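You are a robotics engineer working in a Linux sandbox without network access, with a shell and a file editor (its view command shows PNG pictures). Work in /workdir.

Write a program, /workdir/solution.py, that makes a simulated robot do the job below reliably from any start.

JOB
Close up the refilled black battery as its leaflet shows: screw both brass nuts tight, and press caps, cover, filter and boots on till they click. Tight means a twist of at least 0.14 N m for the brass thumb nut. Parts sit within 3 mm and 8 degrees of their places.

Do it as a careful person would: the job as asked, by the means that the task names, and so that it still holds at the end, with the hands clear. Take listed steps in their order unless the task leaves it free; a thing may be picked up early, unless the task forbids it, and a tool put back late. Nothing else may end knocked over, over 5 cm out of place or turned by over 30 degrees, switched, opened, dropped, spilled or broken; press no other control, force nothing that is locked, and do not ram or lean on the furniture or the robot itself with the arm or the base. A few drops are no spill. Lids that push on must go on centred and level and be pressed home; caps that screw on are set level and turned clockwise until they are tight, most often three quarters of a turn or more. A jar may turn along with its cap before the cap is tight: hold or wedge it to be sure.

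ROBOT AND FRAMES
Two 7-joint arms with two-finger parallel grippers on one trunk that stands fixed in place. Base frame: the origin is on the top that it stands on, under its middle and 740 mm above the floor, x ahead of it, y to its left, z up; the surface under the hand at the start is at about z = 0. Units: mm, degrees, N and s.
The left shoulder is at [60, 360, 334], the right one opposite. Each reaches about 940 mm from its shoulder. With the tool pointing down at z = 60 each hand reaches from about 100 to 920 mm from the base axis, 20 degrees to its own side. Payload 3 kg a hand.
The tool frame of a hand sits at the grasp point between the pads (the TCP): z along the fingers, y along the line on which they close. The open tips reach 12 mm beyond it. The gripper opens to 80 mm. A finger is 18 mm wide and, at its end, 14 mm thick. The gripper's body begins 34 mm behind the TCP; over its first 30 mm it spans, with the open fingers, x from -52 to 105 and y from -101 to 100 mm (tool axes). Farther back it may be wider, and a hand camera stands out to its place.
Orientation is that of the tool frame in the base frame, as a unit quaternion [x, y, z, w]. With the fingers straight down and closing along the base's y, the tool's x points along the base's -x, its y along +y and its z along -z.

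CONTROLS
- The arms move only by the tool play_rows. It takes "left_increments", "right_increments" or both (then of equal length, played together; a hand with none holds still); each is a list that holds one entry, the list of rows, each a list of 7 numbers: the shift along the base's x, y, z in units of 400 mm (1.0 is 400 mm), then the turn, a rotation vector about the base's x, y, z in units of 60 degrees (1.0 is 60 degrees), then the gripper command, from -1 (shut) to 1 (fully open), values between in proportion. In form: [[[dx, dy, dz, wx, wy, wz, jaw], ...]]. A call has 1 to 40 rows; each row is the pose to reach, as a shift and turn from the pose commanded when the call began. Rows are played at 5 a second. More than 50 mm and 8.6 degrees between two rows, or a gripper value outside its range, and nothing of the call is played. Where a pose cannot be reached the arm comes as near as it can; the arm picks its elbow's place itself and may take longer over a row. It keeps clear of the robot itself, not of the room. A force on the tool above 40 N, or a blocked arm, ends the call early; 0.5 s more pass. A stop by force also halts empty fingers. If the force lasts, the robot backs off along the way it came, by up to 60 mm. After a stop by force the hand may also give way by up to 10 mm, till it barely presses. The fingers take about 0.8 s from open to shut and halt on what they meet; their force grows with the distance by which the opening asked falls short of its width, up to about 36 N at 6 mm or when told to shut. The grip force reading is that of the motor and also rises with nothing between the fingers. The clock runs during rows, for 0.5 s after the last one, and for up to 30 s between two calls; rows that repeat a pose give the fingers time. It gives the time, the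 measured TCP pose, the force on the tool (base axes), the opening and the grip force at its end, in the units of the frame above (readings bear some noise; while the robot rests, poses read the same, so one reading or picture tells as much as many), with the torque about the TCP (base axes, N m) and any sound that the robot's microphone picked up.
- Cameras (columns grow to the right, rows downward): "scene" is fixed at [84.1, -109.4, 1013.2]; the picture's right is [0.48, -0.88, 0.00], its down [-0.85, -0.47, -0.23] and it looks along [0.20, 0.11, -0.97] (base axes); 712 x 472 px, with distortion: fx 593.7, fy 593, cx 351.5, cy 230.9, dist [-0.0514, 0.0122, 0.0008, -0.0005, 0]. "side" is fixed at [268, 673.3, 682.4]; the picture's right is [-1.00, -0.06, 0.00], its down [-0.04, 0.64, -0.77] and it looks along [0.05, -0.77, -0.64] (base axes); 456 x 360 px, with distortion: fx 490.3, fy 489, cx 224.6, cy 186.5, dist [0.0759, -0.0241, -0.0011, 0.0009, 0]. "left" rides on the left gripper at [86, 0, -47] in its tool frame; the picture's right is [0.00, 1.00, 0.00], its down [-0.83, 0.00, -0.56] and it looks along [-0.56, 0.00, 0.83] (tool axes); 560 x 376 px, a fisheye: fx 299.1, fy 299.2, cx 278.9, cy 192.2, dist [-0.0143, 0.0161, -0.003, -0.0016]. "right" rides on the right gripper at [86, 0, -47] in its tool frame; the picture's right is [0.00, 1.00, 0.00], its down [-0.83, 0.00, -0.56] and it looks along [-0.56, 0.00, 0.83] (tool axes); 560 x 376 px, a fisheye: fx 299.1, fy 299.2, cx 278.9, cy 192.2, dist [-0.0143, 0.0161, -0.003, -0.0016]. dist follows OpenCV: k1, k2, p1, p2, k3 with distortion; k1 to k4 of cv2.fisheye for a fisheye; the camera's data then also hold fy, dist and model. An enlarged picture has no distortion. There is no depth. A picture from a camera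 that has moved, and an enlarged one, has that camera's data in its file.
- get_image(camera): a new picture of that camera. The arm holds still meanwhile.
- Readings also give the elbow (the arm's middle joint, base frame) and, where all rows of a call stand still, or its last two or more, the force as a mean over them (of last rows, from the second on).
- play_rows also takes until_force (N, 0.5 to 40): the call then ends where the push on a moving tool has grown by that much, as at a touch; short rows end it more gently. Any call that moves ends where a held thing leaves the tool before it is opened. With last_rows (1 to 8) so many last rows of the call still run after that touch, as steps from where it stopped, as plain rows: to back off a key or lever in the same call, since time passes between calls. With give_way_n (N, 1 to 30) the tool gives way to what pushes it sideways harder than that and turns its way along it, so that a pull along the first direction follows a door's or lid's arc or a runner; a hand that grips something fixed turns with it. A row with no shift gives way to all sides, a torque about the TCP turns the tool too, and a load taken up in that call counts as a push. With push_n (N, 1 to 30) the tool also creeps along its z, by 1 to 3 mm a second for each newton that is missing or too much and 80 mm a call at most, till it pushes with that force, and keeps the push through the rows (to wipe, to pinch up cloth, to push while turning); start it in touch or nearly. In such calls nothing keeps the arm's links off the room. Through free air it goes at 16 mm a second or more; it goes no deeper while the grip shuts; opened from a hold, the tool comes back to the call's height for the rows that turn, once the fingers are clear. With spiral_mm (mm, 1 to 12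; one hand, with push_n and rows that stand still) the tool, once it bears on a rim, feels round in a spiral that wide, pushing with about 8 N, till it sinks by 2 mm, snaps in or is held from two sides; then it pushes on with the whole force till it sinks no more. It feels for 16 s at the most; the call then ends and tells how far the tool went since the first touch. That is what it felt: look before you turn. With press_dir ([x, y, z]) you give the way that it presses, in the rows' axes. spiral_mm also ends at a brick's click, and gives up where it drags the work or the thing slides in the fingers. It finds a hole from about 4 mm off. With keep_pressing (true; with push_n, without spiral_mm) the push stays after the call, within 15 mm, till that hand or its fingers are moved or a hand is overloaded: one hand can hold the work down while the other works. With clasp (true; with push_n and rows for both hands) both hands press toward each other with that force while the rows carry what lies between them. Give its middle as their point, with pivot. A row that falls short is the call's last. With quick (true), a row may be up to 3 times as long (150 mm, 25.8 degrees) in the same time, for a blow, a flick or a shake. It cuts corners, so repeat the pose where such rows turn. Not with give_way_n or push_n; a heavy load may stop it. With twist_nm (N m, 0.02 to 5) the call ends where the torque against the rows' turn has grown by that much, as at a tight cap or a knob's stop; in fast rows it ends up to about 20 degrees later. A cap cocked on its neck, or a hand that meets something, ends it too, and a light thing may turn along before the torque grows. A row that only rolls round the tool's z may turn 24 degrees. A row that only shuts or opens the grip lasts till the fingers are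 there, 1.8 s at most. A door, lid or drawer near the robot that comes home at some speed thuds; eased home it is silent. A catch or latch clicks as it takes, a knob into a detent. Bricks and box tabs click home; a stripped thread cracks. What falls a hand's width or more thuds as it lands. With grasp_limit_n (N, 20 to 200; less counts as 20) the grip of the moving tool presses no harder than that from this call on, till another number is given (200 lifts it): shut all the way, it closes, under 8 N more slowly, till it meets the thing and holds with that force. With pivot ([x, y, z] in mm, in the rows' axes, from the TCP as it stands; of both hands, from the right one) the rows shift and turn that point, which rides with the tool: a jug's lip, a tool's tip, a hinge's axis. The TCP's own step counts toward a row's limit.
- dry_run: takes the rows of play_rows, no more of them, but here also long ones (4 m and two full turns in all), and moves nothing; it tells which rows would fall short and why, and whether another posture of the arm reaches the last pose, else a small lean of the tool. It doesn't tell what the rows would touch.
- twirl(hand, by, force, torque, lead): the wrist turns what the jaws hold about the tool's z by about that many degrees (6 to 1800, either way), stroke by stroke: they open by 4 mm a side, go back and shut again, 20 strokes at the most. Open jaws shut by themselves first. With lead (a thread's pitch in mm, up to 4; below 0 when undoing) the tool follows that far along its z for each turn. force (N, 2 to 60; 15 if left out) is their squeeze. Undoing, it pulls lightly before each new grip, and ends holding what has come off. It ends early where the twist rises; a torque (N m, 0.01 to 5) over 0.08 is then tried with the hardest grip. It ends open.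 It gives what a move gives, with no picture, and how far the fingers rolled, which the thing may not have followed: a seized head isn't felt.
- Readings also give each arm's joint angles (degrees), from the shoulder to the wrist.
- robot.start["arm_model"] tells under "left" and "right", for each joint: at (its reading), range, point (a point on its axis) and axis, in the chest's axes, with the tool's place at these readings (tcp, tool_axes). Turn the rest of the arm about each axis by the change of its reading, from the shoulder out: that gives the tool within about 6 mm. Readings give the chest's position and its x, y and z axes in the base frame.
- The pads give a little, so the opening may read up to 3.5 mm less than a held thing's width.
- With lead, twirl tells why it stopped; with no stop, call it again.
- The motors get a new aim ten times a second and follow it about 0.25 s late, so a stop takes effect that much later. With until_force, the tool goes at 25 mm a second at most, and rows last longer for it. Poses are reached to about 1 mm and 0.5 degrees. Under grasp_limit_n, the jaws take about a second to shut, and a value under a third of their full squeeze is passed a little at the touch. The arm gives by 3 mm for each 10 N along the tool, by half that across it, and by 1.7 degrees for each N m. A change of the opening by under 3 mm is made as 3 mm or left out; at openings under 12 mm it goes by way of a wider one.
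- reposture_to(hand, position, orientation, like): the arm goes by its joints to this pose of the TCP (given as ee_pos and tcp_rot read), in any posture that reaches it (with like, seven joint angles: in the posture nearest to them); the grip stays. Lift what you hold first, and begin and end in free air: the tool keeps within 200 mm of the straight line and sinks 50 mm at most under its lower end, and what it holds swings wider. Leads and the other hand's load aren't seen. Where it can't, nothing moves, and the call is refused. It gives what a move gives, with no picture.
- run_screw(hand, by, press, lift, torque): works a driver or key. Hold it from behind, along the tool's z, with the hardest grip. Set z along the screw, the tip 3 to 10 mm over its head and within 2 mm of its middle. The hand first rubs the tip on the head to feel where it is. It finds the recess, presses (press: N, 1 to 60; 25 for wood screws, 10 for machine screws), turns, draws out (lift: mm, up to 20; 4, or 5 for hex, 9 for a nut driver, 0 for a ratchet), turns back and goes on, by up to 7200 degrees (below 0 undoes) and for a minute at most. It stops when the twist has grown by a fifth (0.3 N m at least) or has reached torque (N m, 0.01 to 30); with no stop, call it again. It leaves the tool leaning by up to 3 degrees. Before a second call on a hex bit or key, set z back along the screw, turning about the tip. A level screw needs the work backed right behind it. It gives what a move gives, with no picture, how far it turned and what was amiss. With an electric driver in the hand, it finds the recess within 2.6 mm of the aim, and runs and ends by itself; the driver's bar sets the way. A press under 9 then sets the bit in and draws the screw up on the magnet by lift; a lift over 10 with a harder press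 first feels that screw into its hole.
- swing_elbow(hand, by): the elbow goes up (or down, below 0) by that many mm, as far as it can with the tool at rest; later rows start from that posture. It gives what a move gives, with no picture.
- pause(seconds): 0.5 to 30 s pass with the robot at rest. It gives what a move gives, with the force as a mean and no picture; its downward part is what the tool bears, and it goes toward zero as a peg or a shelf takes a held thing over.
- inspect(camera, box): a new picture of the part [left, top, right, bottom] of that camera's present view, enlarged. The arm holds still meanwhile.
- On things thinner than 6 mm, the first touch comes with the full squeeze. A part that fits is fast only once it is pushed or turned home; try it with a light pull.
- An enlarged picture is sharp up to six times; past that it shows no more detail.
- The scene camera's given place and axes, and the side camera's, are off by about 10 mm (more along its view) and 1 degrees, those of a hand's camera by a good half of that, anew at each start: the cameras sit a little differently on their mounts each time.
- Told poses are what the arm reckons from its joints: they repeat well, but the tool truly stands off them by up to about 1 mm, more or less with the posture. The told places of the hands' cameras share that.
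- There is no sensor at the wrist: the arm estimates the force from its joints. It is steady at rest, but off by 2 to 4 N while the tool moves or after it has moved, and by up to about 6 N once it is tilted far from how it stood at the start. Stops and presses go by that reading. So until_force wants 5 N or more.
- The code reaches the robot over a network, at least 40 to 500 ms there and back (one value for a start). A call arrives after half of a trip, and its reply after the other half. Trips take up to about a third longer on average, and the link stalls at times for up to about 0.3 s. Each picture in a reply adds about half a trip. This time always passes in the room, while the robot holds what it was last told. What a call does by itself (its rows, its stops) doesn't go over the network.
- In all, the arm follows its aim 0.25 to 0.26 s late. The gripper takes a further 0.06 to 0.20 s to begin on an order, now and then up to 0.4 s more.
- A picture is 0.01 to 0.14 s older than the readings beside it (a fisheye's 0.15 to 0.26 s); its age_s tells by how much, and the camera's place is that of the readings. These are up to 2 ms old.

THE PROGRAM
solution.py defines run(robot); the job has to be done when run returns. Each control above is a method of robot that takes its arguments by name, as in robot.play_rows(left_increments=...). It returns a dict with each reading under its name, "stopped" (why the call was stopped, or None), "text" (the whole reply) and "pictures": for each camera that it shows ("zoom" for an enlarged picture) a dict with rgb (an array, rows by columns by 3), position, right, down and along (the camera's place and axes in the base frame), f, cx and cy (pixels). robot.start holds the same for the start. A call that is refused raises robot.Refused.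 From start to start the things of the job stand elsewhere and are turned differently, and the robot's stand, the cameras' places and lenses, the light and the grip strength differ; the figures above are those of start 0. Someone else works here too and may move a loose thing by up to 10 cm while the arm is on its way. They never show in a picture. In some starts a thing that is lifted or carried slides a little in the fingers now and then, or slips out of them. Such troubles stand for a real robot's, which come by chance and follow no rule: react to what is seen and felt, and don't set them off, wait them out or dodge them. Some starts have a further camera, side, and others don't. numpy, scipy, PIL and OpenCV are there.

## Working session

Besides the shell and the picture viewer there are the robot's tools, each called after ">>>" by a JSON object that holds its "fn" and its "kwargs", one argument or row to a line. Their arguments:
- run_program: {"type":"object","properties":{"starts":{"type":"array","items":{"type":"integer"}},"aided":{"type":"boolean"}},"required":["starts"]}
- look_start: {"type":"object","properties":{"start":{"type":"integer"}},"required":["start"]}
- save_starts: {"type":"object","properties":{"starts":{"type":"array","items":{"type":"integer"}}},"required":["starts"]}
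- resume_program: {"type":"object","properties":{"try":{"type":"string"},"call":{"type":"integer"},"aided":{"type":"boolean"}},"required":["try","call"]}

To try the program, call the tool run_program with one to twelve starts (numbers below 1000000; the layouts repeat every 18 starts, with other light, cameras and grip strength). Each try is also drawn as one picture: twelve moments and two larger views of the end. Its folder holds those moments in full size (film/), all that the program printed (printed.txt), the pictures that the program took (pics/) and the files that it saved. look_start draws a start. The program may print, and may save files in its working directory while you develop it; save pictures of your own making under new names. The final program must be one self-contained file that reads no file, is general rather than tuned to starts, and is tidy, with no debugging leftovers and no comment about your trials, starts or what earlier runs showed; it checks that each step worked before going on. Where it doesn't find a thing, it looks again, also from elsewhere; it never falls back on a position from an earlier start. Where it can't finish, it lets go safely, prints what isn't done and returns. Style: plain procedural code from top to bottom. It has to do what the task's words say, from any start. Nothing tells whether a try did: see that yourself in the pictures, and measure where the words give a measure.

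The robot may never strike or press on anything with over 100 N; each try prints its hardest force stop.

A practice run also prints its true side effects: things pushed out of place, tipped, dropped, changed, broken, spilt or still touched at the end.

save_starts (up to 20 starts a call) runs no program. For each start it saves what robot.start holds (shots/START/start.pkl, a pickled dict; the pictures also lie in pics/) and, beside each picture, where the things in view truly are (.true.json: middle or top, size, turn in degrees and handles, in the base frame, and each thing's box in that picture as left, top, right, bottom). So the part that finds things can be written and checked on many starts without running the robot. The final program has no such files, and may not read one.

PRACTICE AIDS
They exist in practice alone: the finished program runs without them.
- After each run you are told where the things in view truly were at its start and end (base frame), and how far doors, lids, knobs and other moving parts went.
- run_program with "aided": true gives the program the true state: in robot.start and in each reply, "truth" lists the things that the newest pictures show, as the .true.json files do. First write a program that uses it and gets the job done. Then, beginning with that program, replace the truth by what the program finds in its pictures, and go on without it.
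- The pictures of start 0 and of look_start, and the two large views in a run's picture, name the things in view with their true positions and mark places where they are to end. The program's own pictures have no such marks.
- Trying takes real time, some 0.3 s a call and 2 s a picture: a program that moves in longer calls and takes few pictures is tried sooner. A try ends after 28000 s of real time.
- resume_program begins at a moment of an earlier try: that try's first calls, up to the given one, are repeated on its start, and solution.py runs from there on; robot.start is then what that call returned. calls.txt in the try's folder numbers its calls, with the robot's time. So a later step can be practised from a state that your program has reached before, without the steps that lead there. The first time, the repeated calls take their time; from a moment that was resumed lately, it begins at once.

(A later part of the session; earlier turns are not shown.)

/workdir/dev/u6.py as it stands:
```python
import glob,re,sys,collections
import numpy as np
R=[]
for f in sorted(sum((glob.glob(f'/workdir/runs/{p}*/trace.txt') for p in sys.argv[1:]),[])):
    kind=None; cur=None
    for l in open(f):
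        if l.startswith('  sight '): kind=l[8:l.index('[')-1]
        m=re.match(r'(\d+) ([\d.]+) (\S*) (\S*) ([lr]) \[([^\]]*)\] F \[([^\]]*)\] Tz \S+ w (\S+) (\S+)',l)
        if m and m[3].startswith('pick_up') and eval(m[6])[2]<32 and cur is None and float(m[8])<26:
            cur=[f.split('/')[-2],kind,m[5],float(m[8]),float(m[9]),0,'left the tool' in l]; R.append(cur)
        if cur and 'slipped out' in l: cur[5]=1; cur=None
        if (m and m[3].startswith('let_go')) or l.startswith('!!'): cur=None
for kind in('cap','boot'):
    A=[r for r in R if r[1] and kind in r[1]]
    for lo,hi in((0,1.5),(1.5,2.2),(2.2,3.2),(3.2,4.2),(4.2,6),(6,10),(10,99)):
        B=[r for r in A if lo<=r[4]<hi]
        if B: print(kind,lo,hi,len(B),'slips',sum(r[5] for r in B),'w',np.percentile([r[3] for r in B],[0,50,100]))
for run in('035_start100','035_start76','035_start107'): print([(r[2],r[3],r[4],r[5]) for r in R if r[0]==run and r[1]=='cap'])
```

>>> {"fn": "run_program", "kwargs": {
  "starts": [102,103,104,106,109,111,114,115,117,118,122,126]
}}

```text
start 102: the program ran to its end; ended at 1693 s after 829 calls; force stops 0; side effects: none; picture: runs/037_start102/film.png
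truly, at the start (base frame, mm): refilled battery middle [296.0, -20.0, 58.0], turned -92.0 degrees; terminal spacer middle [217.0, 36.0, 5.0], turned -63.0 degrees; terminal spacer middle [245.0, -139.0, 5.0], turned -81.0 degrees; rubber valve cap middle [371.0, 47.0, 6.0], turned 111.0 degrees; rubber valve cap middle [464.0, -14.0, 6.0], turned 165.0 degrees; rubber valve cap middle [214.0, -55.0, 6.0], turned -36.0 degrees; rubber valve cap middle [445.0, 79.0, 6.0], turned -21.0 degrees; rubber valve cap middle [311.0, 268.0, 6.0], turned -144.0 degrees; rubber valve cap middle [212.0, 261.0, 6.0], turned -29.0 degrees; long valve cover middle [293.0, 168.0, 7.0], turned -135.0 degrees; white vent filter middle [446.0, -203.0, 9.0], turned 153.0 degrees; brass thumb nut middle [372.0, -9.0, 6.0], turned -65.0 degrees; brass thumb nut middle [426.0, -21.0, 6.0], turned 35.0 degrees; red terminal boot middle [412.0, 162.0, 15.0], turned 41.0 degrees; black terminal boot middle [182.0, 139.0, 15.0], turned 38.0 degrees; leaflet middle [600.0, -103.0, 133.0], turned -94.0 degrees
truly, at the end (base frame, mm): refilled battery middle [296.0, -21.0, 58.0], turned -92.0 degrees; terminal spacer middle [324.0, -82.0, 98.0], turned -129.0 degrees; terminal spacer middle [327.0, 39.0, 98.0], turned -84.0 degrees; rubber valve cap middle [276.0, -55.0, 86.0], turned 33.0 degrees; rubber valve cap middle [278.0, 15.0, 86.0], turned -118.0 degrees; rubber valve cap middle [275.0, -79.0, 86.0], turned -80.0 degrees; rubber valve cap middle [279.0, 39.0, 86.0], turned 78.0 degrees; rubber valve cap middle [278.0, -8.0, 86.0], turned 165.0 degrees; rubber valve cap middle [277.0, -32.0, 86.0], turned 48.0 degrees; long valve cover middle [277.0, -20.0, 87.0], turned -92.0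 degrees; white vent filter middle [327.0, -22.0, 95.0], turned 130.0 degrees; brass thumb nut middle [324.0, -82.0, 108.0], turned -108.0 degrees; brass thumb nut middle [328.0, 39.0, 108.0], turned -39.0 degrees; red terminal boot middle [328.0, 39.0, 105.0], turned 18.0 degrees; black terminal boot middle [324.0, -82.0, 105.0], turned 28.0 degrees
cap: the cap is no longer where it was seen
cap: the cap does not go onto its place
spacer: stopped in row 3 (left hand): the arm was blocked (arm near the other arm); the commanded pose is now the measured one
The battery is closed up.

start 103: the program ran to its end; ended at 1409 s after 795 calls; force stops 0; side effects: none; picture: runs/037_start103/film.png
truly, at the start (base frame, mm): refilled battery middle [301.0, -122.0, 58.0], turned 8.0 degrees; terminal spacer middle [233.0, 101.0, 5.0], turned 28.0 degrees; terminal spacer middle [193.0, -184.0, 5.0], turned -56.0 degrees; rubber valve cap middle [237.0, 141.0, 6.0], turned -43.0 degrees; rubber valve cap middle [407.0, 138.0, 6.0], turned 178.0 degrees; rubber valve cap middle [143.0, 68.0, 6.0], turned 12.0 degrees; rubber valve cap middle [397.0, 179.0, 6.0], turned 169.0 degrees; rubber valve cap middle [278.0, 236.0, 6.0], turned -15.0 degrees; rubber valve cap middle [43.0, 75.0, 6.0], turned -73.0 degrees; long valve cover middle [385.0, 37.0, 7.0], turned -94.0 degrees; white vent filter middle [374.0, -253.0, 9.0], turned -80.0 degrees; brass thumb nut middle [424.0, -231.0, 6.0], turned 165.0 degrees; brass thumb nut middle [316.0, -246.0, 6.0], turned 141.0 degrees; red terminal boot middle [282.0, 36.0, 15.0], turned 128.0 degrees; black terminal boot middle [287.0, -38.0, 15.0], turned 81.0 degrees; leaflet middle [569.0, -62.0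, 133.0], turned -95.0 degrees
truly, at the end (base frame, mm): refilled battery middle [294.0, -83.0, 58.0], turned 9.0 degrees; terminal spacer middle [349.0, -44.0, 98.0], turned -38.0 degrees; terminal spacer middle [229.0, -63.0, 98.0], turned -159.0 degrees; rubber valve cap middle [309.0, -100.0, 86.0], turned -122.0 degrees; rubber valve cap middle [262.0, -107.0, 86.0], turned 66.0 degrees; rubber valve cap middle [285.0, -103.0, 86.0], turned -39.0 degrees; rubber valve cap middle [239.0, -111.0, 86.0], turned 76.0 degrees; rubber valve cap middle [332.0, -96.0, 86.0], turned -118.0 degrees; rubber valve cap middle [355.0, -92.0, 86.0], turned 165.0 degrees; long valve cover middle [297.0, -102.0, 87.0], turned -171.0 degrees; white vent filter middle [289.0, -52.0, 95.0], turned -113.0 degrees; brass thumb nut middle [229.0, -63.0, 108.0], turned 33.0 degrees; brass thumb nut middle [350.0, -44.0, 108.0], turned -152.0 degrees; red terminal boot middle [229.0, -63.0, 105.0], turned 49.0 degrees; black terminal boot middle [350.0, -44.0, 105.0], turned -169.0 degrees
The battery is closed up.

start 104: the program ran to its end; ended at 1020 s after 585 calls; force stops 0; side effects: none; picture: runs/037_start104/film.png
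truly, at the start (base frame, mm): refilled battery middle [298.0, -20.0, 58.0], turned -90.0 degrees; terminal spacer middle [219.0, 86.0, 5.0], turned 131.0 degrees; terminal spacer middle [399.0, -194.0, 5.0], turned -58.0 degrees; rubber valve cap middle [269.0, 164.0, 6.0], turned 148.0 degrees; rubber valve cap middle [236.0, 239.0, 6.0], turned -2.0 degrees; rubber valve cap middle [408.0, 25.0, 6.0], turned 53.0 degrees; rubber valve cap middle [218.0, 131.0, 6.0], turned -122.0 degrees; rubber valve cap middle [249.0, -143.0, 6.0], turned -48.0 degrees; rubber valve cap middle [435.0, 171.0, 6.0], turned 19.0 degrees; long valve cover middle [365.0, 205.0, 7.0], turned 77.0 degrees; white vent filter middle [168.0, -90.0, 9.0], turned 133.0 degrees; brass thumb nut middle [385.0, 99.0, 6.0], turned -145.0 degrees; brass thumb nut middle [189.0, -175.0, 6.0], turned 137.0 degrees; red terminal boot middle [295.0, -180.0, 15.0], turned 78.0 degrees; black terminal boot middle [418.0, -137.0, 15.0], turned -4.0 degrees; leaflet middle [602.0, -21.0, 133.0], turned -89.0 degrees
truly, at the end (base frame, mm): refilled battery middle [300.0, -21.0, 58.0], turned -91.0 degrees; terminal spacer middle [330.0, -83.0, 98.0], turned 132.0 degrees; terminal spacer middle [331.0, 40.0, 98.0], turned -58.0 degrees; rubber valve cap middle [281.0, 14.0, 86.0], turned 101.0 degrees; rubber valve cap middle [282.0, 38.0, 86.0], turned -28.0 degrees; rubber valve cap middle [281.0, -56.0, 86.0], turned -13.0 degrees; rubber valve cap middle [281.0, -9.0, 86.0], turned -123.0 degrees; rubber valve cap middle [280.0, -80.0, 86.0], turned 11.0 degrees; rubber valve cap middle [281.0, -33.0, 86.0], turned 81.0 degrees; long valve cover middle [281.0, -21.0, 87.0], turned 89.0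 degrees; white vent filter middle [331.0, -22.0, 95.0], turned 126.0 degrees; brass thumb nut middle [331.0, 39.0, 108.0], turned -156.0 degrees; brass thumb nut middle [329.0, -83.0, 108.0], turned 147.0 degrees; red terminal boot middle [331.0, 39.0, 105.0], turned 156.0 degrees; black terminal boot middle [329.0, -83.0, 105.0], turned 80.0 degrees
The battery is closed up.

start 106: the program ran to its end; ended at 2094 s after 1294 calls; force stops 0; side effects: none; picture: runs/037_start106/film.png
truly, at the start (base frame, mm): refilled battery middle [292.0, -64.0, 58.0], turned 90.0 degrees; terminal spacer middle [431.0, -211.0, 5.0], turned -168.0 degrees; terminal spacer middle [201.0, -139.0, 5.0], turned -178.0 degrees; rubber valve cap middle [91.0, 160.0, 6.0], turned -95.0 degrees; rubber valve cap middle [237.0, 158.0, 6.0], turned 160.0 degrees; rubber valve cap middle [178.0, 141.0, 6.0], turned 96.0 degrees; rubber valve cap middle [135.0, -107.0, 6.0], turned -125.0 degrees; rubber valve cap middle [179.0, -98.0, 6.0], turned -140.0 degrees; rubber valve cap middle [386.0, 85.0, 6.0], turned 159.0 degrees; long valve cover middle [441.0, 39.0, 7.0], turned 85.0 degrees; white vent filter middle [281.0, -276.0, 9.0], turned 63.0 degrees; brass thumb nut middle [80.0, -242.0, 6.0], turned -173.0 degrees; brass thumb nut middle [309.0, 42.0, 6.0], turned -103.0 degrees; red terminal boot middle [367.0, -183.0, 15.0], turned 121.0 degrees; black terminal boot middle [207.0, -200.0, 15.0], turned -41.0 degrees; leaflet middle [604.0, -95.0, 133.0], turned -89.0 degrees
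truly, at the end (base frame, mm): refilled battery middle [291.0, -64.0, 58.0], turned 90.0 degrees; terminal spacer middle [431.0, -211.0, 5.0], turned -168.0 degrees; terminal spacer middle [201.0, -139.0, 5.0], turned -178.0 degrees; rubber valve cap middle [310.0, -52.0, 86.0], turned -136.0 degrees; rubber valve cap middle [311.0, -75.0, 86.0], turned 140.0 degrees; rubber valve cap middle [310.0, -28.0, 86.0], turned 59.0 degrees; rubber valve cap middle [311.0, -122.0, 86.0], turned -78.0 degrees; rubber valve cap middle [59.0, -15.0, 6.0], turned -68.0 degrees; rubber valve cap middle [311.0, -99.0, 86.0], turned -122.0 degrees; long valve cover middle [441.0, 39.0, 7.0], turned 85.0 degrees; white vent filter middle [281.0, -276.0, 9.0], turned 63.0 degrees; brass thumb nut middle [80.0, -242.0, 6.0], turned -173.0 degrees; brass thumb nut middle [309.0, 42.0, 6.0], turned -103.0 degrees; red terminal boot middle [367.0, -183.0, 15.0], turned 121.0 degrees; black terminal boot middle [207.0, -200.0, 15.0], turned -41.0 degrees
cap: the cap slipped out of the fingers
cap: the cap is no longer where it was seen
cap: no cap is to be seen
cap: no cap is to be seen
cap: no cap is to be seen
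cap: no cap is to be seen
cap: no cap is to be seen
cap: the hand met something on its way down
cap: the hand met something on its way down
cap: the hand met something on its way down
cap: the hand met something on its way down
cap: the hand met something on its way down
cap: the hand met something on its way down
cap: the hand met something on its way down
cap: the hand met something on its way down
Not done: cap, cover, filter, spacer, spacer, nut, nut, black boot, red boot

start 109: the program ran to its end; ended at 1398 s after 822 calls; force stops 0; side effects: none; picture: runs/037_start109/film.png
truly, at the start (base frame, mm): refilled battery middle [228.0, -80.0, 58.0], turned -85.0 degrees; terminal spacer middle [120.0, -168.0, 5.0], turned -69.0 degrees; terminal spacer middle [91.0, 0.0, 5.0], turned 20.0 degrees; rubber valve cap middle [198.0, 122.0, 6.0], turned -62.0 degrees; rubber valve cap middle [440.0, 117.0, 6.0], turned -37.0 degrees; rubber valve cap middle [307.0, -129.0, 6.0], turned 129.0 degrees; rubber valve cap middle [142.0, 131.0, 6.0], turned 157.0 degrees; rubber valve cap middle [309.0, -69.0, 6.0], turned 167.0 degrees; rubber valve cap middle [60.0, -56.0, 6.0], turned 155.0 degrees; long valve cover middle [319.0, 234.0, 7.0], turned -80.0 degrees; white vent filter middle [259.0, 57.0, 9.0], turned 147.0 degrees; brass thumb nut middle [141.0, -66.0, 6.0], turned 107.0 degrees; brass thumb nut middle [297.0, -205.0, 6.0], turned -123.0 degrees; red terminal boot middle [21.0, -100.0, 15.0], turned 156.0 degrees; black terminal boot middle [334.0, -292.0, 15.0], turned 146.0 degrees; leaflet middle [555.0, -145.0, 133.0], turned -87.0 degrees
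truly, at the end (base frame, mm): refilled battery middle [228.0, -80.0, 58.0], turned -85.0 degrees; terminal spacer middle [262.0, -138.0, 98.0], turned -37.0 degrees; terminal spacer middle [254.0, -17.0, 98.0], turned 8.0 degrees; rubber valve cap middle [207.0, -46.0, 86.0], turned -86.0 degrees; rubber valve cap middle [208.0, -70.0, 86.0], turned -48.0 degrees; rubber valve cap middle [214.0, -140.0, 86.0], turned 143.0 degrees; rubber valve cap middle [205.0, -23.0, 86.0], turned 131.0 degrees; rubber valve cap middle [212.0, -116.0, 86.0], turned 173.0 degrees; rubber valve cap middle [210.0, -93.0, 86.0], turned -103.0 degrees; long valve cover middle [209.0, -81.0, 87.0], turned -85.0 degrees; white vent filter middle [259.0, -77.0, 95.0], turned 170.0 degrees; brass thumb nut middle [263.0, -138.0, 108.0], turned 73.0 degrees; brass thumb nut middle [253.0, -17.0, 108.0], turned -160.0 degrees; red terminal boot middle [253.0, -17.0, 105.0], turned 122.0 degrees; black terminal boot middle [263.0, -138.0, 105.0], turned -159.0 degrees
red boot: the red boot slipped out of the fingers
The battery is closed up.

start 111: the program ran to its end; ended at 1478 s after 821 calls; force stops 0; side effects: none; picture: runs/037_start111/film.png
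truly, at the start (base frame, mm): refilled battery middle [214.0, -45.0, 58.0], turned 114.0 degrees; terminal spacer middle [114.0, -65.0, 5.0], turned -130.0 degrees; terminal spacer middle [94.0, -113.0, 5.0], turned -61.0 degrees; rubber valve cap middle [383.0, 111.0, 6.0], turned 177.0 degrees; rubber valve cap middle [410.0, -43.0, 6.0], turned 86.0 degrees; rubber valve cap middle [154.0, 152.0, 6.0], turned -132.0 degrees; rubber valve cap middle [60.0, -214.0, 6.0], turned 94.0 degrees; rubber valve cap middle [276.0, -201.0, 6.0], turned -174.0 degrees; rubber valve cap middle [384.0, -78.0, 6.0], turned -115.0 degrees; long valve cover middle [237.0, 161.0, 7.0], turned -96.0 degrees; white vent filter middle [364.0, -173.0, 9.0], turned 60.0 degrees; brass thumb nut middle [333.0, -303.0, 6.0], turned 86.0 degrees; brass thumb nut middle [330.0, -111.0, 6.0], turned -168.0 degrees; red terminal boot middle [320.0, -46.0, 15.0], turned 117.0 degrees; black terminal boot middle [114.0, -205.0, 15.0], turned 52.0 degrees; leaflet middle [544.0, -167.0, 133.0], turned -91.0 degrees
truly, at the end (base frame, mm): refilled battery middle [210.0, -47.0, 58.0], turned 115.0 degrees; terminal spacer middle [158.0, -5.0, 98.0], turned 99.0 degrees; terminal spacer middle [209.0, -114.0, 98.0], turned -146.0 degrees; rubber valve cap middle [252.0, -92.0, 86.0], turned -168.0 degrees; rubber valve cap middle [233.0, -49.0, 86.0], turned 31.0 degrees; rubber valve cap middle [213.0, -7.0, 86.0], turned -143.0 degrees; rubber valve cap middle [203.0, 15.0, 86.0], turned -179.0 degrees; rubber valve cap middle [243.0, -71.0, 86.0], turned -27.0 degrees; rubber valve cap middle [223.0, -28.0, 86.0], turned -149.0 degrees; long valve cover middle [228.0, -39.0, 87.0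], turned -65.0 degrees; white vent filter middle [182.0, -60.0, 95.0], turned -41.0 degrees; brass thumb nut middle [157.0, -4.0, 108.0], turned 11.0 degrees; brass thumb nut middle [209.0, -115.0, 108.0], turned -131.0 degrees; red terminal boot middle [209.0, -115.0, 105.0], turned 167.0 degrees; black terminal boot middle [157.0, -4.0, 105.0], turned -124.0 degrees
cap: the cap is no longer where it was seen
black boot: the black boot slipped out of the fingers
The battery is closed up.

start 114: the program ran to its end; ended at 2544 s after 1686 calls; force stops 0; side effects: sb cap2 on the floor; picture: runs/037_start114/film.png
truly, at the start (base frame, mm): refilled battery middle [323.0, 9.0, 58.0], turned 94.0 degrees; terminal spacer middle [220.0, 103.0, 5.0], turned -75.0 degrees; terminal spacer middle [414.0, 48.0, 5.0], turned -156.0 degrees; rubber valve cap middle [185.0, -53.0, 6.0], turned -152.0 degrees; rubber valve cap middle [258.0, 188.0, 6.0], turned -165.0 degrees; rubber valve cap middle [414.0, -19.0, 6.0], turned -170.0 degrees; rubber valve cap middle [349.0, -125.0, 6.0], turned 113.0 degrees; rubber valve cap middle [260.0, 229.0, 6.0], turned -25.0 degrees; rubber valve cap middle [226.0, 184.0, 6.0], turned 84.0 degrees; long valve cover middle [405.0, 200.0, 7.0], turned -98.0 degrees; white vent filter middle [146.0, -130.0, 9.0], turned -132.0 degrees; brass thumb nut middle [462.0, 87.0, 6.0], turned -145.0 degrees; brass thumb nut middle [235.0, -168.0, 6.0], turned 104.0 degrees; red terminal boot middle [171.0, -4.0, 15.0], turned 0.0 degrees; black terminal boot middle [226.0, -28.0, 15.0], turned 165.0 degrees; leaflet middle [622.0, -610.0, 133.0], turned -90.0 degrees
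truly, at the end (base frame, mm): refilled battery middle [323.0, 9.0, 58.0], turned 94.0 degrees; terminal spacer middle [220.0, 103.0, 5.0], turned -75.0 degrees; terminal spacer middle [414.0, 48.0, 5.0], turned -156.0 degrees; rubber valve cap middle [341.0, 22.0, 86.0], turned -126.0 degrees; rubber valve cap middle [339.0, 46.0, 86.0], turned 82.0 degrees; rubber valve cap middle [343.0, -1.0, 86.0], turned 122.0 degrees; rubber valve cap middle [346.0, -48.0, 86.0], turned -51.0 degrees; rubber valve cap middle [344.0, -24.0, 86.0], turned -7.0 degrees; long valve cover middle [405.0, 200.0, 7.0], turned -98.0 degrees; white vent filter middle [146.0, -130.0, 9.0], turned -132.0 degrees; brass thumb nut middle [462.0, 87.0, 6.0], turned -145.0 degrees; brass thumb nut middle [235.0, -168.0, 6.0], turned 104.0 degrees; red terminal boot middle [171.0, -4.0, 15.0], turned 0.0 degrees; black terminal boot middle [226.0, -28.0, 15.0], turned 165.0 degrees
cap: the cap slipped out of the fingers
cap: the cap slipped out of the fingers
cap: the cap slipped out of the fingers
cap: the cap slipped out of the fingers
cap: no cap is to be seen
cap: no cap is to be seen
cap: no cap is to be seen
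cap: no cap is to be seen
cap: no cap is to be seen
cap: no cap is to be seen
cap: no cap is to be seen
cap: no cap is to be seen
cap: no cap is to be seen
cap: no cap is to be seen
cap: no cap is to be seen
cap: no cap is to be seen
Not done: cap, cover, filter, spacer, spacer, nut, nut, black boot, red boot

start 115: the program ran to its end; ended at 406 s after 617 calls; force stops 0; side effects: sb cap1 is still touched; picture: runs/037_start115/film.png
truly, at the start (base frame, mm): refilled battery middle [170.0, 28.0, 58.0], turned -24.0 degrees; terminal spacer middle [133.0, 134.0, 5.0], turned -17.0 degrees; terminal spacer middle [264.0, -196.0, 5.0], turned -15.0 degrees; rubber valve cap middle [397.0, -68.0, 6.0], turned -90.0 degrees; rubber valve cap middle [220.0, 271.0, 6.0], turned -47.0 degrees; rubber valve cap middle [62.0, 175.0, 6.0], turned -20.0 degrees; rubber valve cap middle [304.0, 201.0, 6.0], turned 53.0 degrees; rubber valve cap middle [327.0, 28.0, 6.0], turned 138.0 degrees; rubber valve cap middle [331.0, -23.0, 6.0], turned 64.0 degrees; long valve cover middle [407.0, 229.0, 7.0], turned -110.0 degrees; white vent filter middle [186.0, -112.0, 9.0], turned -123.0 degrees; brass thumb nut middle [470.0, -202.0, 6.0], turned -23.0 degrees; brass thumb nut middle [328.0, 159.0, 6.0], turned 34.0 degrees; red terminal boot middle [343.0, -129.0, 15.0], turned -88.0 degrees; black terminal boot middle [289.0, -141.0, 15.0], turned 150.0 degrees; leaflet middle [621.0, 46.0, 133.0], turned -89.0 degrees
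truly, at the end (base frame, mm): refilled battery middle [170.0, 28.0, 58.0], turned -24.0 degrees; terminal spacer middle [133.0, 134.0, 5.0], turned -17.0 degrees; terminal spacer middle [264.0, -196.0, 5.0], turned -15.0 degrees; rubber valve cap middle [108.0, 35.0, 86.0], turned -17.0 degrees; rubber valve cap middle [220.0, 271.0, 122.0], turned -47.0 degrees; rubber valve cap middle [194.0, -4.0, 86.0], turned 45.0 degrees; rubber valve cap middle [130.0, 25.0, 86.0], turned 93.0 degrees; rubber valve cap middle [173.0, 6.0, 86.0], turned 143.0 degrees; rubber valve cap middle [151.0, 16.0, 86.0], turned 93.0 degrees; long valve cover middle [407.0, 229.0, 7.0], turned -110.0 degrees; white vent filter middle [186.0, -112.0, 9.0], turned -123.0 degrees; brass thumb nut middle [470.0, -202.0, 6.0], turned -23.0 degrees; brass thumb nut middle [328.0, 159.0, 6.0], turned 34.0 degrees; red terminal boot middle [343.0, -129.0, 15.0], turned -88.0 degrees; black terminal boot middle [289.0, -141.0, 15.0], turned 150.0 degrees; corroded battery middle [268.0, 345.0, 53.0], turned -96.0 degrees
cap: the arm finds no way out
cap: the arm finds no way out
cap: the arm finds no way out
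cap: the arm finds no way out
cap: the arm finds no way out
cap: the arm finds no way out
cap: the arm finds no way out
cap: the arm finds no way out
cap: the arm finds no way out
cap: the arm finds no way out
cap: the arm finds no way out
cap: the arm finds no way out
cap: the arm finds no way out
cap: the arm finds no way out
withdrawing: the arm finds no way out
withdrawing: the arm finds no way out
withdrawing: the arm finds no way out
Not done: cap, cover, filter, spacer, spacer, nut, nut, black boot, red boot

start 117: the program ran to its end; ended at 1190 s after 729 calls; force stops 0; side effects: none; picture: runs/037_start117/film.png
truly, at the start (base frame, mm): refilled battery middle [269.0, -34.0, 58.0], turned 5.0 degrees; terminal spacer middle [204.0, 49.0, 5.0], turned -171.0 degrees; terminal spacer middle [132.0, -101.0, 5.0], turned 10.0 degrees; rubber valve cap middle [203.0, 264.0, 6.0], turned 127.0 degrees; rubber valve cap middle [264.0, 326.0, 6.0], turned 94.0 degrees; rubber valve cap middle [261.0, 208.0, 6.0], turned 41.0 degrees; rubber valve cap middle [385.0, 139.0, 6.0], turned -31.0 degrees; rubber valve cap middle [72.0, 130.0, 6.0], turned -116.0 degrees; rubber valve cap middle [393.0, 69.0, 6.0], turned 40.0 degrees; long valve cover middle [421.0, 251.0, 7.0], turned -77.0 degrees; white vent filter middle [439.0, -20.0, 9.0], turned -23.0 degrees; brass thumb nut middle [268.0, 77.0, 6.0], turned -2.0 degrees; brass thumb nut middle [181.0, 206.0, 6.0], turned 0.0 degrees; red terminal boot middle [309.0, 186.0, 15.0], turned 67.0 degrees; black terminal boot middle [128.0, 4.0, 15.0], turned 85.0 degrees; steel knurled nut middle [287.0, 568.0, 138.0], turned -78.0 degrees
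truly, at the end (base frame, mm): refilled battery middle [269.0, -33.0, 58.0], turned 5.0 degrees; terminal spacer middle [327.0, 3.0, 98.0], turned 64.0 degrees; terminal spacer middle [206.0, -9.0, 98.0], turned -164.0 degrees; rubber valve cap middle [329.0, -46.0, 86.0], turned 16.0 degrees; rubber valve cap middle [306.0, -49.0, 86.0], turned -20.0 degrees; rubber valve cap middle [259.0, -53.0, 86.0], turned 100.0 degrees; rubber valve cap middle [212.0, -58.0, 86.0], turned 53.0 degrees; rubber valve cap middle [283.0, -51.0, 86.0], turned 141.0 degrees; rubber valve cap middle [236.0, -55.0, 86.0], turned 132.0 degrees; long valve cover middle [271.0, -52.0, 87.0], turned 6.0 degrees; white vent filter middle [266.0, -2.0, 95.0], turned 3.0 degrees; brass thumb nut middle [327.0, 3.0, 108.0], turned 84.0 degrees; brass thumb nut middle [205.0, -9.0, 108.0], turned 17.0 degrees; red terminal boot middle [205.0, -9.0, 105.0], turned 105.0 degrees; black terminal boot middle [327.0, 3.0, 105.0], turned 154.0 degrees
filter: the filter is no longer where it was seen
The battery is closed up.

start 118: the program ran to its end; ended at 1467 s after 761 calls; force stops 1, the hardest at 40 N; side effects: none; picture: runs/037_start118/film.png
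truly, at the start (base frame, mm): refilled battery middle [271.0, -16.0, 58.0], turned -93.0 degrees; terminal spacer middle [362.0, -16.0, 5.0], turned -106.0 degrees; terminal spacer middle [389.0, -154.0, 5.0], turned 120.0 degrees; rubber valve cap middle [283.0, -156.0, 6.0], turned -17.0 degrees; rubber valve cap middle [451.0, -34.0, 6.0], turned -140.0 degrees; rubber valve cap middle [313.0, 228.0, 6.0], turned 4.0 degrees; rubber valve cap middle [166.0, 78.0, 6.0], turned -12.0 degrees; rubber valve cap middle [177.0, -6.0, 6.0], turned -89.0 degrees; rubber valve cap middle [49.0, 149.0, 6.0], turned -163.0 degrees; long valve cover middle [429.0, 80.0, 7.0], turned 107.0 degrees; white vent filter middle [228.0, -161.0, 9.0], turned -29.0 degrees; brass thumb nut middle [88.0, -108.0, 6.0], turned 137.0 degrees; brass thumb nut middle [376.0, -56.0, 6.0], turned -180.0 degrees; red terminal boot middle [253.0, -251.0, 15.0], turned 173.0 degrees; black terminal boot middle [451.0, -142.0, 15.0], turned -139.0 degrees; leaflet middle [591.0, 1.0, 133.0], turned -88.0 degrees
truly, at the end (base frame, mm): refilled battery middle [273.0, -15.0, 58.0], turned -93.0 degrees; terminal spacer middle [299.0, -77.0, 98.0], turned -52.0 degrees; terminal spacer middle [306.0, 45.0, 98.0], turned 129.0 degrees; rubber valve cap middle [252.0, -49.0, 86.0], turned -20.0 degrees; rubber valve cap middle [254.0, -2.0, 86.0], turned -71.0 degrees; rubber valve cap middle [257.0, 45.0, 86.0], turned -23.0 degrees; rubber valve cap middle [253.0, -26.0, 86.0], turned 69.0 degrees; rubber valve cap middle [251.0, -72.0, 86.0], turned -88.0 degrees; long valve cover middle [254.0, -14.0, 87.0], turned 87.0 degrees; white vent filter middle [304.0, -16.0, 95.0], turned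 119.0 degrees; brass thumb nut middle [306.0, 45.0, 108.0], turned 96.0 degrees; brass thumb nut middle [300.0, -77.0, 108.0], turned -104.0 degrees; red terminal boot middle [306.0, 45.0, 105.0], turned -165.0 degrees; black terminal boot middle [300.0, -77.0, 105.0], turned 169.0 degrees
cover: stopped in row 18 (left hand): the force on the tool passed its limit at 40 N (the readings are from after the stop); the commanded pose is now the measured one
The battery is closed up.

start 122: the program ran to its end; ended at 1121 s after 589 calls; force stops 0; side effects: none; picture: runs/037_start122/film.png
truly, at the start (base frame, mm): refilled battery middle [298.0, -20.0, 58.0], turned -90.0 degrees; terminal spacer middle [219.0, 86.0, 5.0], turned 131.0 degrees; terminal spacer middle [399.0, -194.0, 5.0], turned -58.0 degrees; rubber valve cap middle [269.0, 164.0, 6.0], turned 148.0 degrees; rubber valve cap middle [236.0, 239.0, 6.0], turned -2.0 degrees; rubber valve cap middle [408.0, 25.0, 6.0], turned 53.0 degrees; rubber valve cap middle [218.0, 131.0, 6.0], turned -122.0 degrees; rubber valve cap middle [249.0, -143.0, 6.0], turned -48.0 degrees; rubber valve cap middle [435.0, 171.0, 6.0], turned 19.0 degrees; long valve cover middle [365.0, 205.0, 7.0], turned 77.0 degrees; white vent filter middle [168.0, -90.0, 9.0], turned 133.0 degrees; brass thumb nut middle [385.0, 99.0, 6.0], turned -145.0 degrees; brass thumb nut middle [189.0, -175.0, 6.0], turned 137.0 degrees; red terminal boot middle [295.0, -180.0, 15.0], turned 78.0 degrees; black terminal boot middle [418.0, -137.0, 15.0], turned -4.0 degrees; leaflet middle [582.0, 510.0, 133.0], turned -90.0 degrees
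truly, at the end (base frame, mm): refilled battery middle [299.0, -19.0, 58.0], turned -90.0 degrees; terminal spacer middle [329.0, -80.0, 98.0], turned 132.0 degrees; terminal spacer middle [330.0, 42.0, 98.0], turned -57.0 degrees; rubber valve cap middle [281.0, 16.0, 86.0], turned 100.0 degrees; rubber valve cap middle [281.0, 40.0, 86.0], turned -25.0 degrees; rubber valve cap middle [280.0, -54.0, 86.0], turned -18.0 degrees; rubber valve cap middle [280.0, -7.0, 86.0], turned -118.0 degrees; rubber valve cap middle [280.0, -78.0, 86.0], turned -168.0 degrees; rubber valve cap middle [280.0, -31.0, 86.0], turned 83.0 degrees; long valve cover middle [280.0, -19.0, 87.0], turned 90.0 degrees; white vent filter middle [330.0, -19.0, 95.0], turned 137.0 degrees; brass thumb nut middle [330.0, 42.0, 108.0], turned -155.0 degrees; brass thumb nut middle [329.0, -80.0, 108.0], turned 146.0 degrees; red terminal boot middle [330.0, 42.0, 105.0], turned 116.0 degrees; black terminal boot middle [329.0, -80.0, 105.0], turned 77.0 degrees
The battery is closed up.

start 126: the program ran to its end; ended at 1840 s after 984 calls; force stops 0; side effects: none; picture: runs/037_start126/film.png
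truly, at the start (base frame, mm): refilled battery middle [305.0, 13.0, 58.0], turned 96.0 degrees; terminal spacer middle [248.0, -257.0, 5.0], turned -154.0 degrees; terminal spacer middle [325.0, -208.0, 5.0], turned -71.0 degrees; rubber valve cap middle [385.0, 208.0, 6.0], turned 132.0 degrees; rubber valve cap middle [204.0, 106.0, 6.0], turned -94.0 degrees; rubber valve cap middle [209.0, 2.0, 6.0], turned 18.0 degrees; rubber valve cap middle [216.0, 46.0, 6.0], turned 117.0 degrees; rubber valve cap middle [171.0, 117.0, 6.0], turned -31.0 degrees; rubber valve cap middle [159.0, 184.0, 6.0], turned -177.0 degrees; long valve cover middle [413.0, 69.0, 7.0], turned -100.0 degrees; white vent filter middle [110.0, 26.0, 9.0], turned -26.0 degrees; brass thumb nut middle [284.0, 141.0, 6.0], turned 70.0 degrees; brass thumb nut middle [359.0, -166.0, 6.0], turned -42.0 degrees; red terminal boot middle [171.0, 50.0, 15.0], turned 145.0 degrees; black terminal boot middle [349.0, -257.0, 15.0], turned -1.0 degrees; leaflet middle [589.0, -36.0, 133.0], turned -87.0 degrees
truly, at the end (base frame, mm): refilled battery middle [303.0, 14.0, 58.0], turned 96.0 degrees; terminal spacer middle [268.0, 72.0, 98.0], turned 136.0 degrees; terminal spacer middle [279.0, -50.0, 98.0], turned -84.0 degrees; rubber valve cap middle [326.0, -20.0, 86.0], turned 118.0 degrees; rubber valve cap middle [321.0, 27.0, 86.0], turned -6.0 degrees; rubber valve cap middle [319.0, 51.0, 86.0], turned 2.0 degrees; rubber valve cap middle [316.0, 74.0, 86.0], turned -13.0 degrees; rubber valve cap middle [323.0, 4.0, 86.0], turned -58.0 degrees; rubber valve cap middle [328.0, -43.0, 86.0], turned 153.0 degrees; long valve cover middle [322.0, 15.0, 87.0], turned -84.0 degrees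; white vent filter middle [273.0, 10.0, 95.0], turned -64.0 degrees; brass thumb nut middle [267.0, 71.0, 108.0], turned 52.0 degrees; brass thumb nut middle [280.0, -50.0, 108.0], turned -164.0 degrees; red terminal boot middle [280.0, -50.0, 105.0], turned 78.0 degrees; black terminal boot middle [267.0, 71.0, 105.0], turned 58.0 degrees
cap: the cap slipped out of the fingers
nut: the nut slipped out of the fingers
nut: the nut rests otherwise than it seemed from afar
nut: the nut rests otherwise than it seemed from afar
black boot: the black boot slipped out of the fingers
The battery is closed up.
```

```bash
cd /workdir && ls src dev && wc -l src/*.py && cat build.sh sum.sh tr.sh f.sh && grep -n "^def " src/*.py | awk -F: '{print $1": "$3}' | cut -c1-110
```

```text
dev:
ba.py
c1.py
c2.py
c3.py
c4.py
c5.py
c6.py
c7.py
c8.py
c9.py
e1.py
e2.py
e3.py
e4.py
e5.py
e6.py
ed.py
g1.py
g2.py
g3.py
g4.py
geo.py
h1.py
h2.py
he0.npy
he0b.npy
hooks.py
jm.py
kin.py
lib0.py
lib1.py
load.py
mounts.pkl
rv.py
s1.py
s2.py
s3.py
s4.py
s5.py
s6.py
s7.py
s8.py
slides.py
src_bak7
t1.py
t10.py
t11.py
t12.py
t13.py
t14.py
t15.py
t16.py
t2.py
t3.py
t4.py
t5.py
t6.py
t7.py
t8.py
t9.py
u1.py
u2.py
u3.py
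u4.py
u5.py
u6.py
v3.py
v4.py
views0.pkl
views1.pkl
views10.pkl
views11.pkl
views2.pkl
views3.pkl
views4.pkl
views5.pkl
views6.pkl
views7.pkl
views8.pkl
views9.pkl
x1.py
x10.py
x2.py
x3.py
x4.py
x5.py
x6.py
x7.py
x8.py
x9.py

src:
00_head.py
10_camera.py
15_fingers.py
20_battery.py
25_parts.py
30_room.py
40_move.py
50_look.py
60_pick.py
70_fit.py
80_run.py
   46 src/00_head.py
  163 src/10_camera.py
   30 src/15_fingers.py
   82 src/20_battery.py
  217 src/25_parts.py
  211 src/30_room.py
  265 src/40_move.py
  193 src/50_look.py
  367 src/60_pick.py
  242 src/70_fit.py
  113 src/80_run.py
 1929 total
#!/bin/sh
# sh build.sh -> solution.py with dev hooks; sh build.sh final -> clean
cd /workdir; if [ "$1" = final ]; then cat src/*.py > solution.py; else cat src/*.py $1 dev/hooks.py > solution.py; fi; python3 -m py_compile solution.py
#!/bin/bash
# sum.sh RUN : oddities in the traces
for r in runs/$1*; do echo "$(basename $r): leant $(grep -c 'leant on' $r/trace.txt) limit $(grep -c 'passed its limit' $r/trace.txt) swing $(grep -c swing_elbow $r/trace.txt) refused $(grep -c REFUSED $r/trace.txt) thud $(grep -c 'thud' $r/trace.txt) $(grep '^cpu' $r/trace.txt | cut -c1-8)"; done
#!/bin/sh
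# tr.sh run from to
awk -v a=${2:-0} -v b=${3:-99999} '{if ($1 ~ /^[0-9]+$/) n=$1; if (n>=a && n<=b) print}' runs/$1*/trace.txt | sed -e 's/ (the readings are from after the stop); the commanded pose is now the measured one//' -e 's/ (right hand)//;s/ (left hand)//;s/the force on the tool passed its limit at 40 N/LIMIT/;s/stopped in row/row/;s/<_run_module_as_main//;s/, /,/g' | cut -c1-${4:-170}
#!/bin/bash
# f.sh run pattern before after width
n=$(grep -n -m1 -E "$2" runs/$1/trace.txt | cut -d: -f1); echo "=== $1"; sed -n "$((n-$3)),$((n+$4))p" runs/$1/trace.txt | sed -e 's/ (the readings are from after the stop)//;s/; the commanded pose is now the measured one//' -e 's/ (right hand)//;s/ (left hand)//;s/, /,/g' -e 's/Tz [-0-9.]* //' -e 's/the arm would //;s/another posture of the arm reaches the last pose/OTHERPOSTURE/;s/no clear posture reaches the last pose from here/NOPOSTURE/;s/row [0-9,]* (row/(row/;s/the force on the tool passed its limit at/LIMIT/;s/<set_on//;s/<fetch//' | cut -c1-${5:-150}
src/10_camera.py: def turn(axis, degrees)
src/10_camera.py: def turn_by(vector)
src/10_camera.py: def unit(v)
src/10_camera.py: def wrap(angle, period=360.0)
src/10_camera.py: def apart(a, b)
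src/10_camera.py: def lattice(*axes)
src/10_camera.py: def mounted(picture, mount)
src/10_camera.py: def fisheye_gain(view, angle)
src/10_camera.py: def project(view, points)
src/10_camera.py: def on_level(view, pixels, z)
src/10_camera.py: def inside(view, pixels, border=3)
src/10_camera.py: def sample(image, pixels)
src/10_camera.py: def line_edges(start, end, count)
src/10_camera.py: def box_edges(x0, x1, y0, y1, z, count)
src/10_camera.py: def ring_edges(x, y, z, radius, count)
src/10_camera.py: def placed(edges, position, rotation)
src/10_camera.py: def edge_pixels(view, edges)
src/10_camera.py: def seek_edges(view, edges, reach)
src/10_camera.py: def fit_edges(model, guess, spread, reaches)
src/10_camera.py: def best_shift(view, edges, shifts, blur)
src/10_camera.py: def tones(rgb)
src/10_camera.py: def is_red(rgb)
src/15_fingers.py: def from_tool(view)
src/15_fingers.py: def fit_mount(whole, close_ups)
src/20_battery.py: def on_battery(pose, points)
src/20_battery.py: def battery_edges()
src/20_battery.py: def battery_guesses(view)
src/20_battery.py: def fit_battery(view, guess, edges)
src/20_battery.py: def battery_blocks(fitted)
src/20_battery.py: def open_battery_edges(view, pose, fitted)
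src/25_parts.py: def against_bench(view)
src/25_parts.py: def disc(radius)
src/25_parts.py: def large_patches(mask, pixels)
src/25_parts.py: def bench_mask(view)
src/25_parts.py: def cylinder_edges(view, foot, axis, radius, low, high, bevel=0.0)
src/25_parts.py: def part_edges(view, kind, foot, axis=UP)
src/25_parts.py: def resting(thing)
src/25_parts.py: def kinds_of_colour(tone)
src/25_parts.py: def ring_tones(view, at, z, radius, count)
src/25_parts.py: def top_matches(view, kind, at)
src/25_parts.py: def fit_along(view, edges, directions, spans)
src/25_parts.py: def fit_resting(view, thing, span)
src/25_parts.py: def hollowness(view, thing)
src/25_parts.py: def all_poses(kind, at, heading=0.0)
src/25_parts.py: def best_pose(view, poses, expected)
src/25_parts.py: def blobs(view, mask)
src/25_parts.py: def find_round_parts(view)
src/25_parts.py: def cover_edges(view, foot, rotation)
src/25_parts.py: def fit_cover(view, near, heading)
src/25_parts.py: def find_cover(view)
src/30_room.py: def attitude(stance)
src/30_room.py: def shoulder(hand)
src/30_room.py: def bearing(hand, place)
src/30_room.py: def wrist_heading(hand, place, heading)
src/30_room.py: def wrist(hand, stance)
src/30_room.py: def strain(hand, stance)
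src/30_room.py: def box_points(xs, ys, zs, step=6.0)
src/30_room.py: def body_points()
src/30_room.py: def finger_points(opening)
src/30_room.py: def hand_points(hand, stance, fingers)
src/30_room.py: def map_cells(points)
src/30_room.py: def footprint(at, heading, length, width)
src/30_room.py: def thing_block(thing)
src/30_room.py: def plain_bench(view)
src/30_room.py: def carve(job, view)
src/30_room.py: def run_sums(values, mask)
src/30_room.py: def leaflet_heights(taken, white)
src/30_room.py: def fixed_heights(job)
src/30_room.py: def height_map(job, without=())
src/30_room.py: def padded(heights, margin)
src/30_room.py: def padded_maps(heights)
src/30_room.py: def overlap(heights, points)
src/30_room.py: def in_sight(heights, stance, point)
src/30_room.py: def crowding(maps, hand, stance, fingers)
src/40_move.py: def command(job, control, **arguments)
src/40_move.py: def tool_pose(job, hand)
src/40_move.py: def stance_of(job, hand)
src/40_move.py: def raised(stance, by)
src/40_move.py: def at_level(stance, z)
src/40_move.py: def rows_for(job, hand, stances)
src/40_move.py: def play(job, hand, rows, **options)
src/40_move.py: def stand(job, hand, rows, **options)
src/40_move.py: def set_jaw(job, hand, opening, **options)
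src/40_move.py: def grips_something(job, hand)
src/40_move.py: def check_hold(job, hand)
src/40_move.py: def spaced(job, hand, stances, step)
src/40_move.py: def follow(job, hand, stances, step=42.0, **options)
src/40_move.py: def travel(job, hand, way)
src/40_move.py: def in_reach(job, hand, stances)
src/40_move.py: def route(hand, start, end, heights, load, lowest)
src/40_move.py: def load_points(kind)
src/40_move.py: def way_to(job, hand, stance, lowest=148)
src/40_move.py: def rise(job, hand, level)
src/40_move.py: def go_any_way(job, hand, stances, lowest=148)
src/40_move.py: def lead_out(job, hand)
src/40_move.py: def take_posture(job, hand, position, joints)
src/40_move.py: def park(job, hand)
src/40_move.py: def limber(job, hand)
src/40_move.py: def take_turn(job, hand)
src/40_move.py: def go_first_reachable(job, options, tries=24)
src/50_look.py: def look(job, hand, box=None)
src/50_look.py: def look_at(job, hand, point, radius)
src/50_look.py: def calibrate(job, hand)
src/50_look.py: def note_battery(job, view)
src/50_look.py: def hand_shadow(job, view)
src/50_look.py: def still_needed(job, kind)
src/50_look.py: def missing_kinds(job, things)
src/50_look.py: def examine(job, hand, found, kinds)
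src/50_look.py: def find_strays(job, view)
src/50_look.py: def note_things(job, hand, view)
src/50_look.py: def look_down(job, place, height=480.0, hands=tuple(HANDS), towards=None)
src/50_look.py: def look_again(job, place)
src/50_look.py: def study(job, thing)
src/50_look.py: def survey(job)
src/50_look.py: def loose(job, kind)
src/50_look.py: def search(job, found)
src/60_pick.py: def open_width(kind)
src/60_pick.py: def below_tcp(tilt)
src/60_pick.py: def lowest_level(tilt)
src/60_pick.py: def grip_stance(hand, thing, at, heading, tilt)
src/60_pick.py: def upright_tilt(thing, heading, tilt)
src/60_pick.py: def by_its_ends(thing, heading)
src/60_pick.py: def tips_up(thing, heading, tilt)
src/60_pick.py: def grip_options(thing, maps, hands, tilts, asides=(0,))
src/60_pick.py: def forget(job, thing)
src/60_pick.py: def sight(job, hand, thing, disturbed=False)
src/60_pick.py: def lower(job, hand, stance)
src/60_pick.py: def measure_hold(job)
src/60_pick.py: def close_jaw(job, hand, opening)
src/60_pick.py: def pick_up(job, option)
src/60_pick.py: def holding_stance(held, foot, heading)
src/60_pick.py: def let_go(job, opening=None)
src/60_pick.py: def free_spots(job, hand, heights, keep_clear)
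src/60_pick.py: def put_down(job, keep_clear=None)
src/60_pick.py: def fitters(job)
src/60_pick.py: def slide_cover(job, cover)
src/60_pick.py: def ways_to_take(job, things, hands=tuple(HANDS), tilts=TILTS, limit=np.inf, asides=(0,))
src/60_pick.py: def move_part(job, options, keep_clear=None)
src/60_pick.py: def move_neighbour(job, thing)
src/60_pick.py: def push_battery(job, moved)
src/60_pick.py: def shift_battery(job, thing)
src/60_pick.py: def fetch(job, kind, hands, tilt)
src/70_fit.py: def seat_point(job, step, level)
src/70_fit.py: def foot_level(job)
src/70_fit.py: def seat_options(job, step, held)
src/70_fit.py: def seat_grips(job, step)
src/70_fit.py: def go_over_seat(job, step, held)
src/70_fit.py: def sight_battery(job, hand, step)
src/70_fit.py: def bring_in(job, step, nudge)
src/70_fit.py: def press(job, hand, depth, force, limit)
src/70_fit.py: def press_on_top(job, hand, step, along, forces)
src/70_fit.py: def free_turn(job, hand, stance, way)
src/70_fit.py: def roll(job, hand, angle, sink, step, **options)
src/70_fit.py: def stroke(job, hand, start, angle, squeeze, **options)
src/70_fit.py: def screw_tight(job, hand, step, turns)
src/70_fit.py: def seen_above_home(job, hand, step)
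src/70_fit.py: def set_on(job, step, clicks)
src/70_fit.py: def fit_part(job, step, clicks)
src/80_run.py: def new_job(robot)
src/80_run.py: def recover(job)
src/80_run.py: def do_step(job, step)
src/80_run.py: def withdraw(job)
src/80_run.py: def get_bearings(job)
src/80_run.py: def run(robot)
```

```bash
cd /workdir && python3 dev/u6.py 037 | tail -30; ./sum.sh 037 | cut -c1-220 | tail -60
```

```text
[]
[]
[]
037_start102: leant 0 limit 0 swing 0 refused 0 thud 0 cpu 66.7
037_start103: leant 0 limit 0 swing 6 refused 0 thud 0 cpu 107.
037_start104: leant 0 limit 0 swing 3 refused 0 thud 0 cpu 28.5
037_start106: leant 0 limit 0 swing 1 refused 0 thud 1 cpu 271.
037_start109: leant 0 limit 0 swing 1 refused 0 thud 0 cpu 88.3
037_start111: leant 0 limit 0 swing 6 refused 0 thud 0 cpu 76.4
037_start114: leant 0 limit 0 swing 0 refused 0 thud 4 cpu 343.
037_start115: leant 0 limit 0 swing 0 refused 0 thud 0 cpu 41.7
037_start117: leant 0 limit 0 swing 2 refused 0 thud 0 cpu 51.5
037_start118: leant 0 limit 2 swing 4 refused 0 thud 0 cpu 63.6
037_start122: leant 0 limit 0 swing 0 refused 0 thud 0 cpu 29.0
037_start126: leant 0 limit 0 swing 13 refused 0 thud 0 cpu 115.
```

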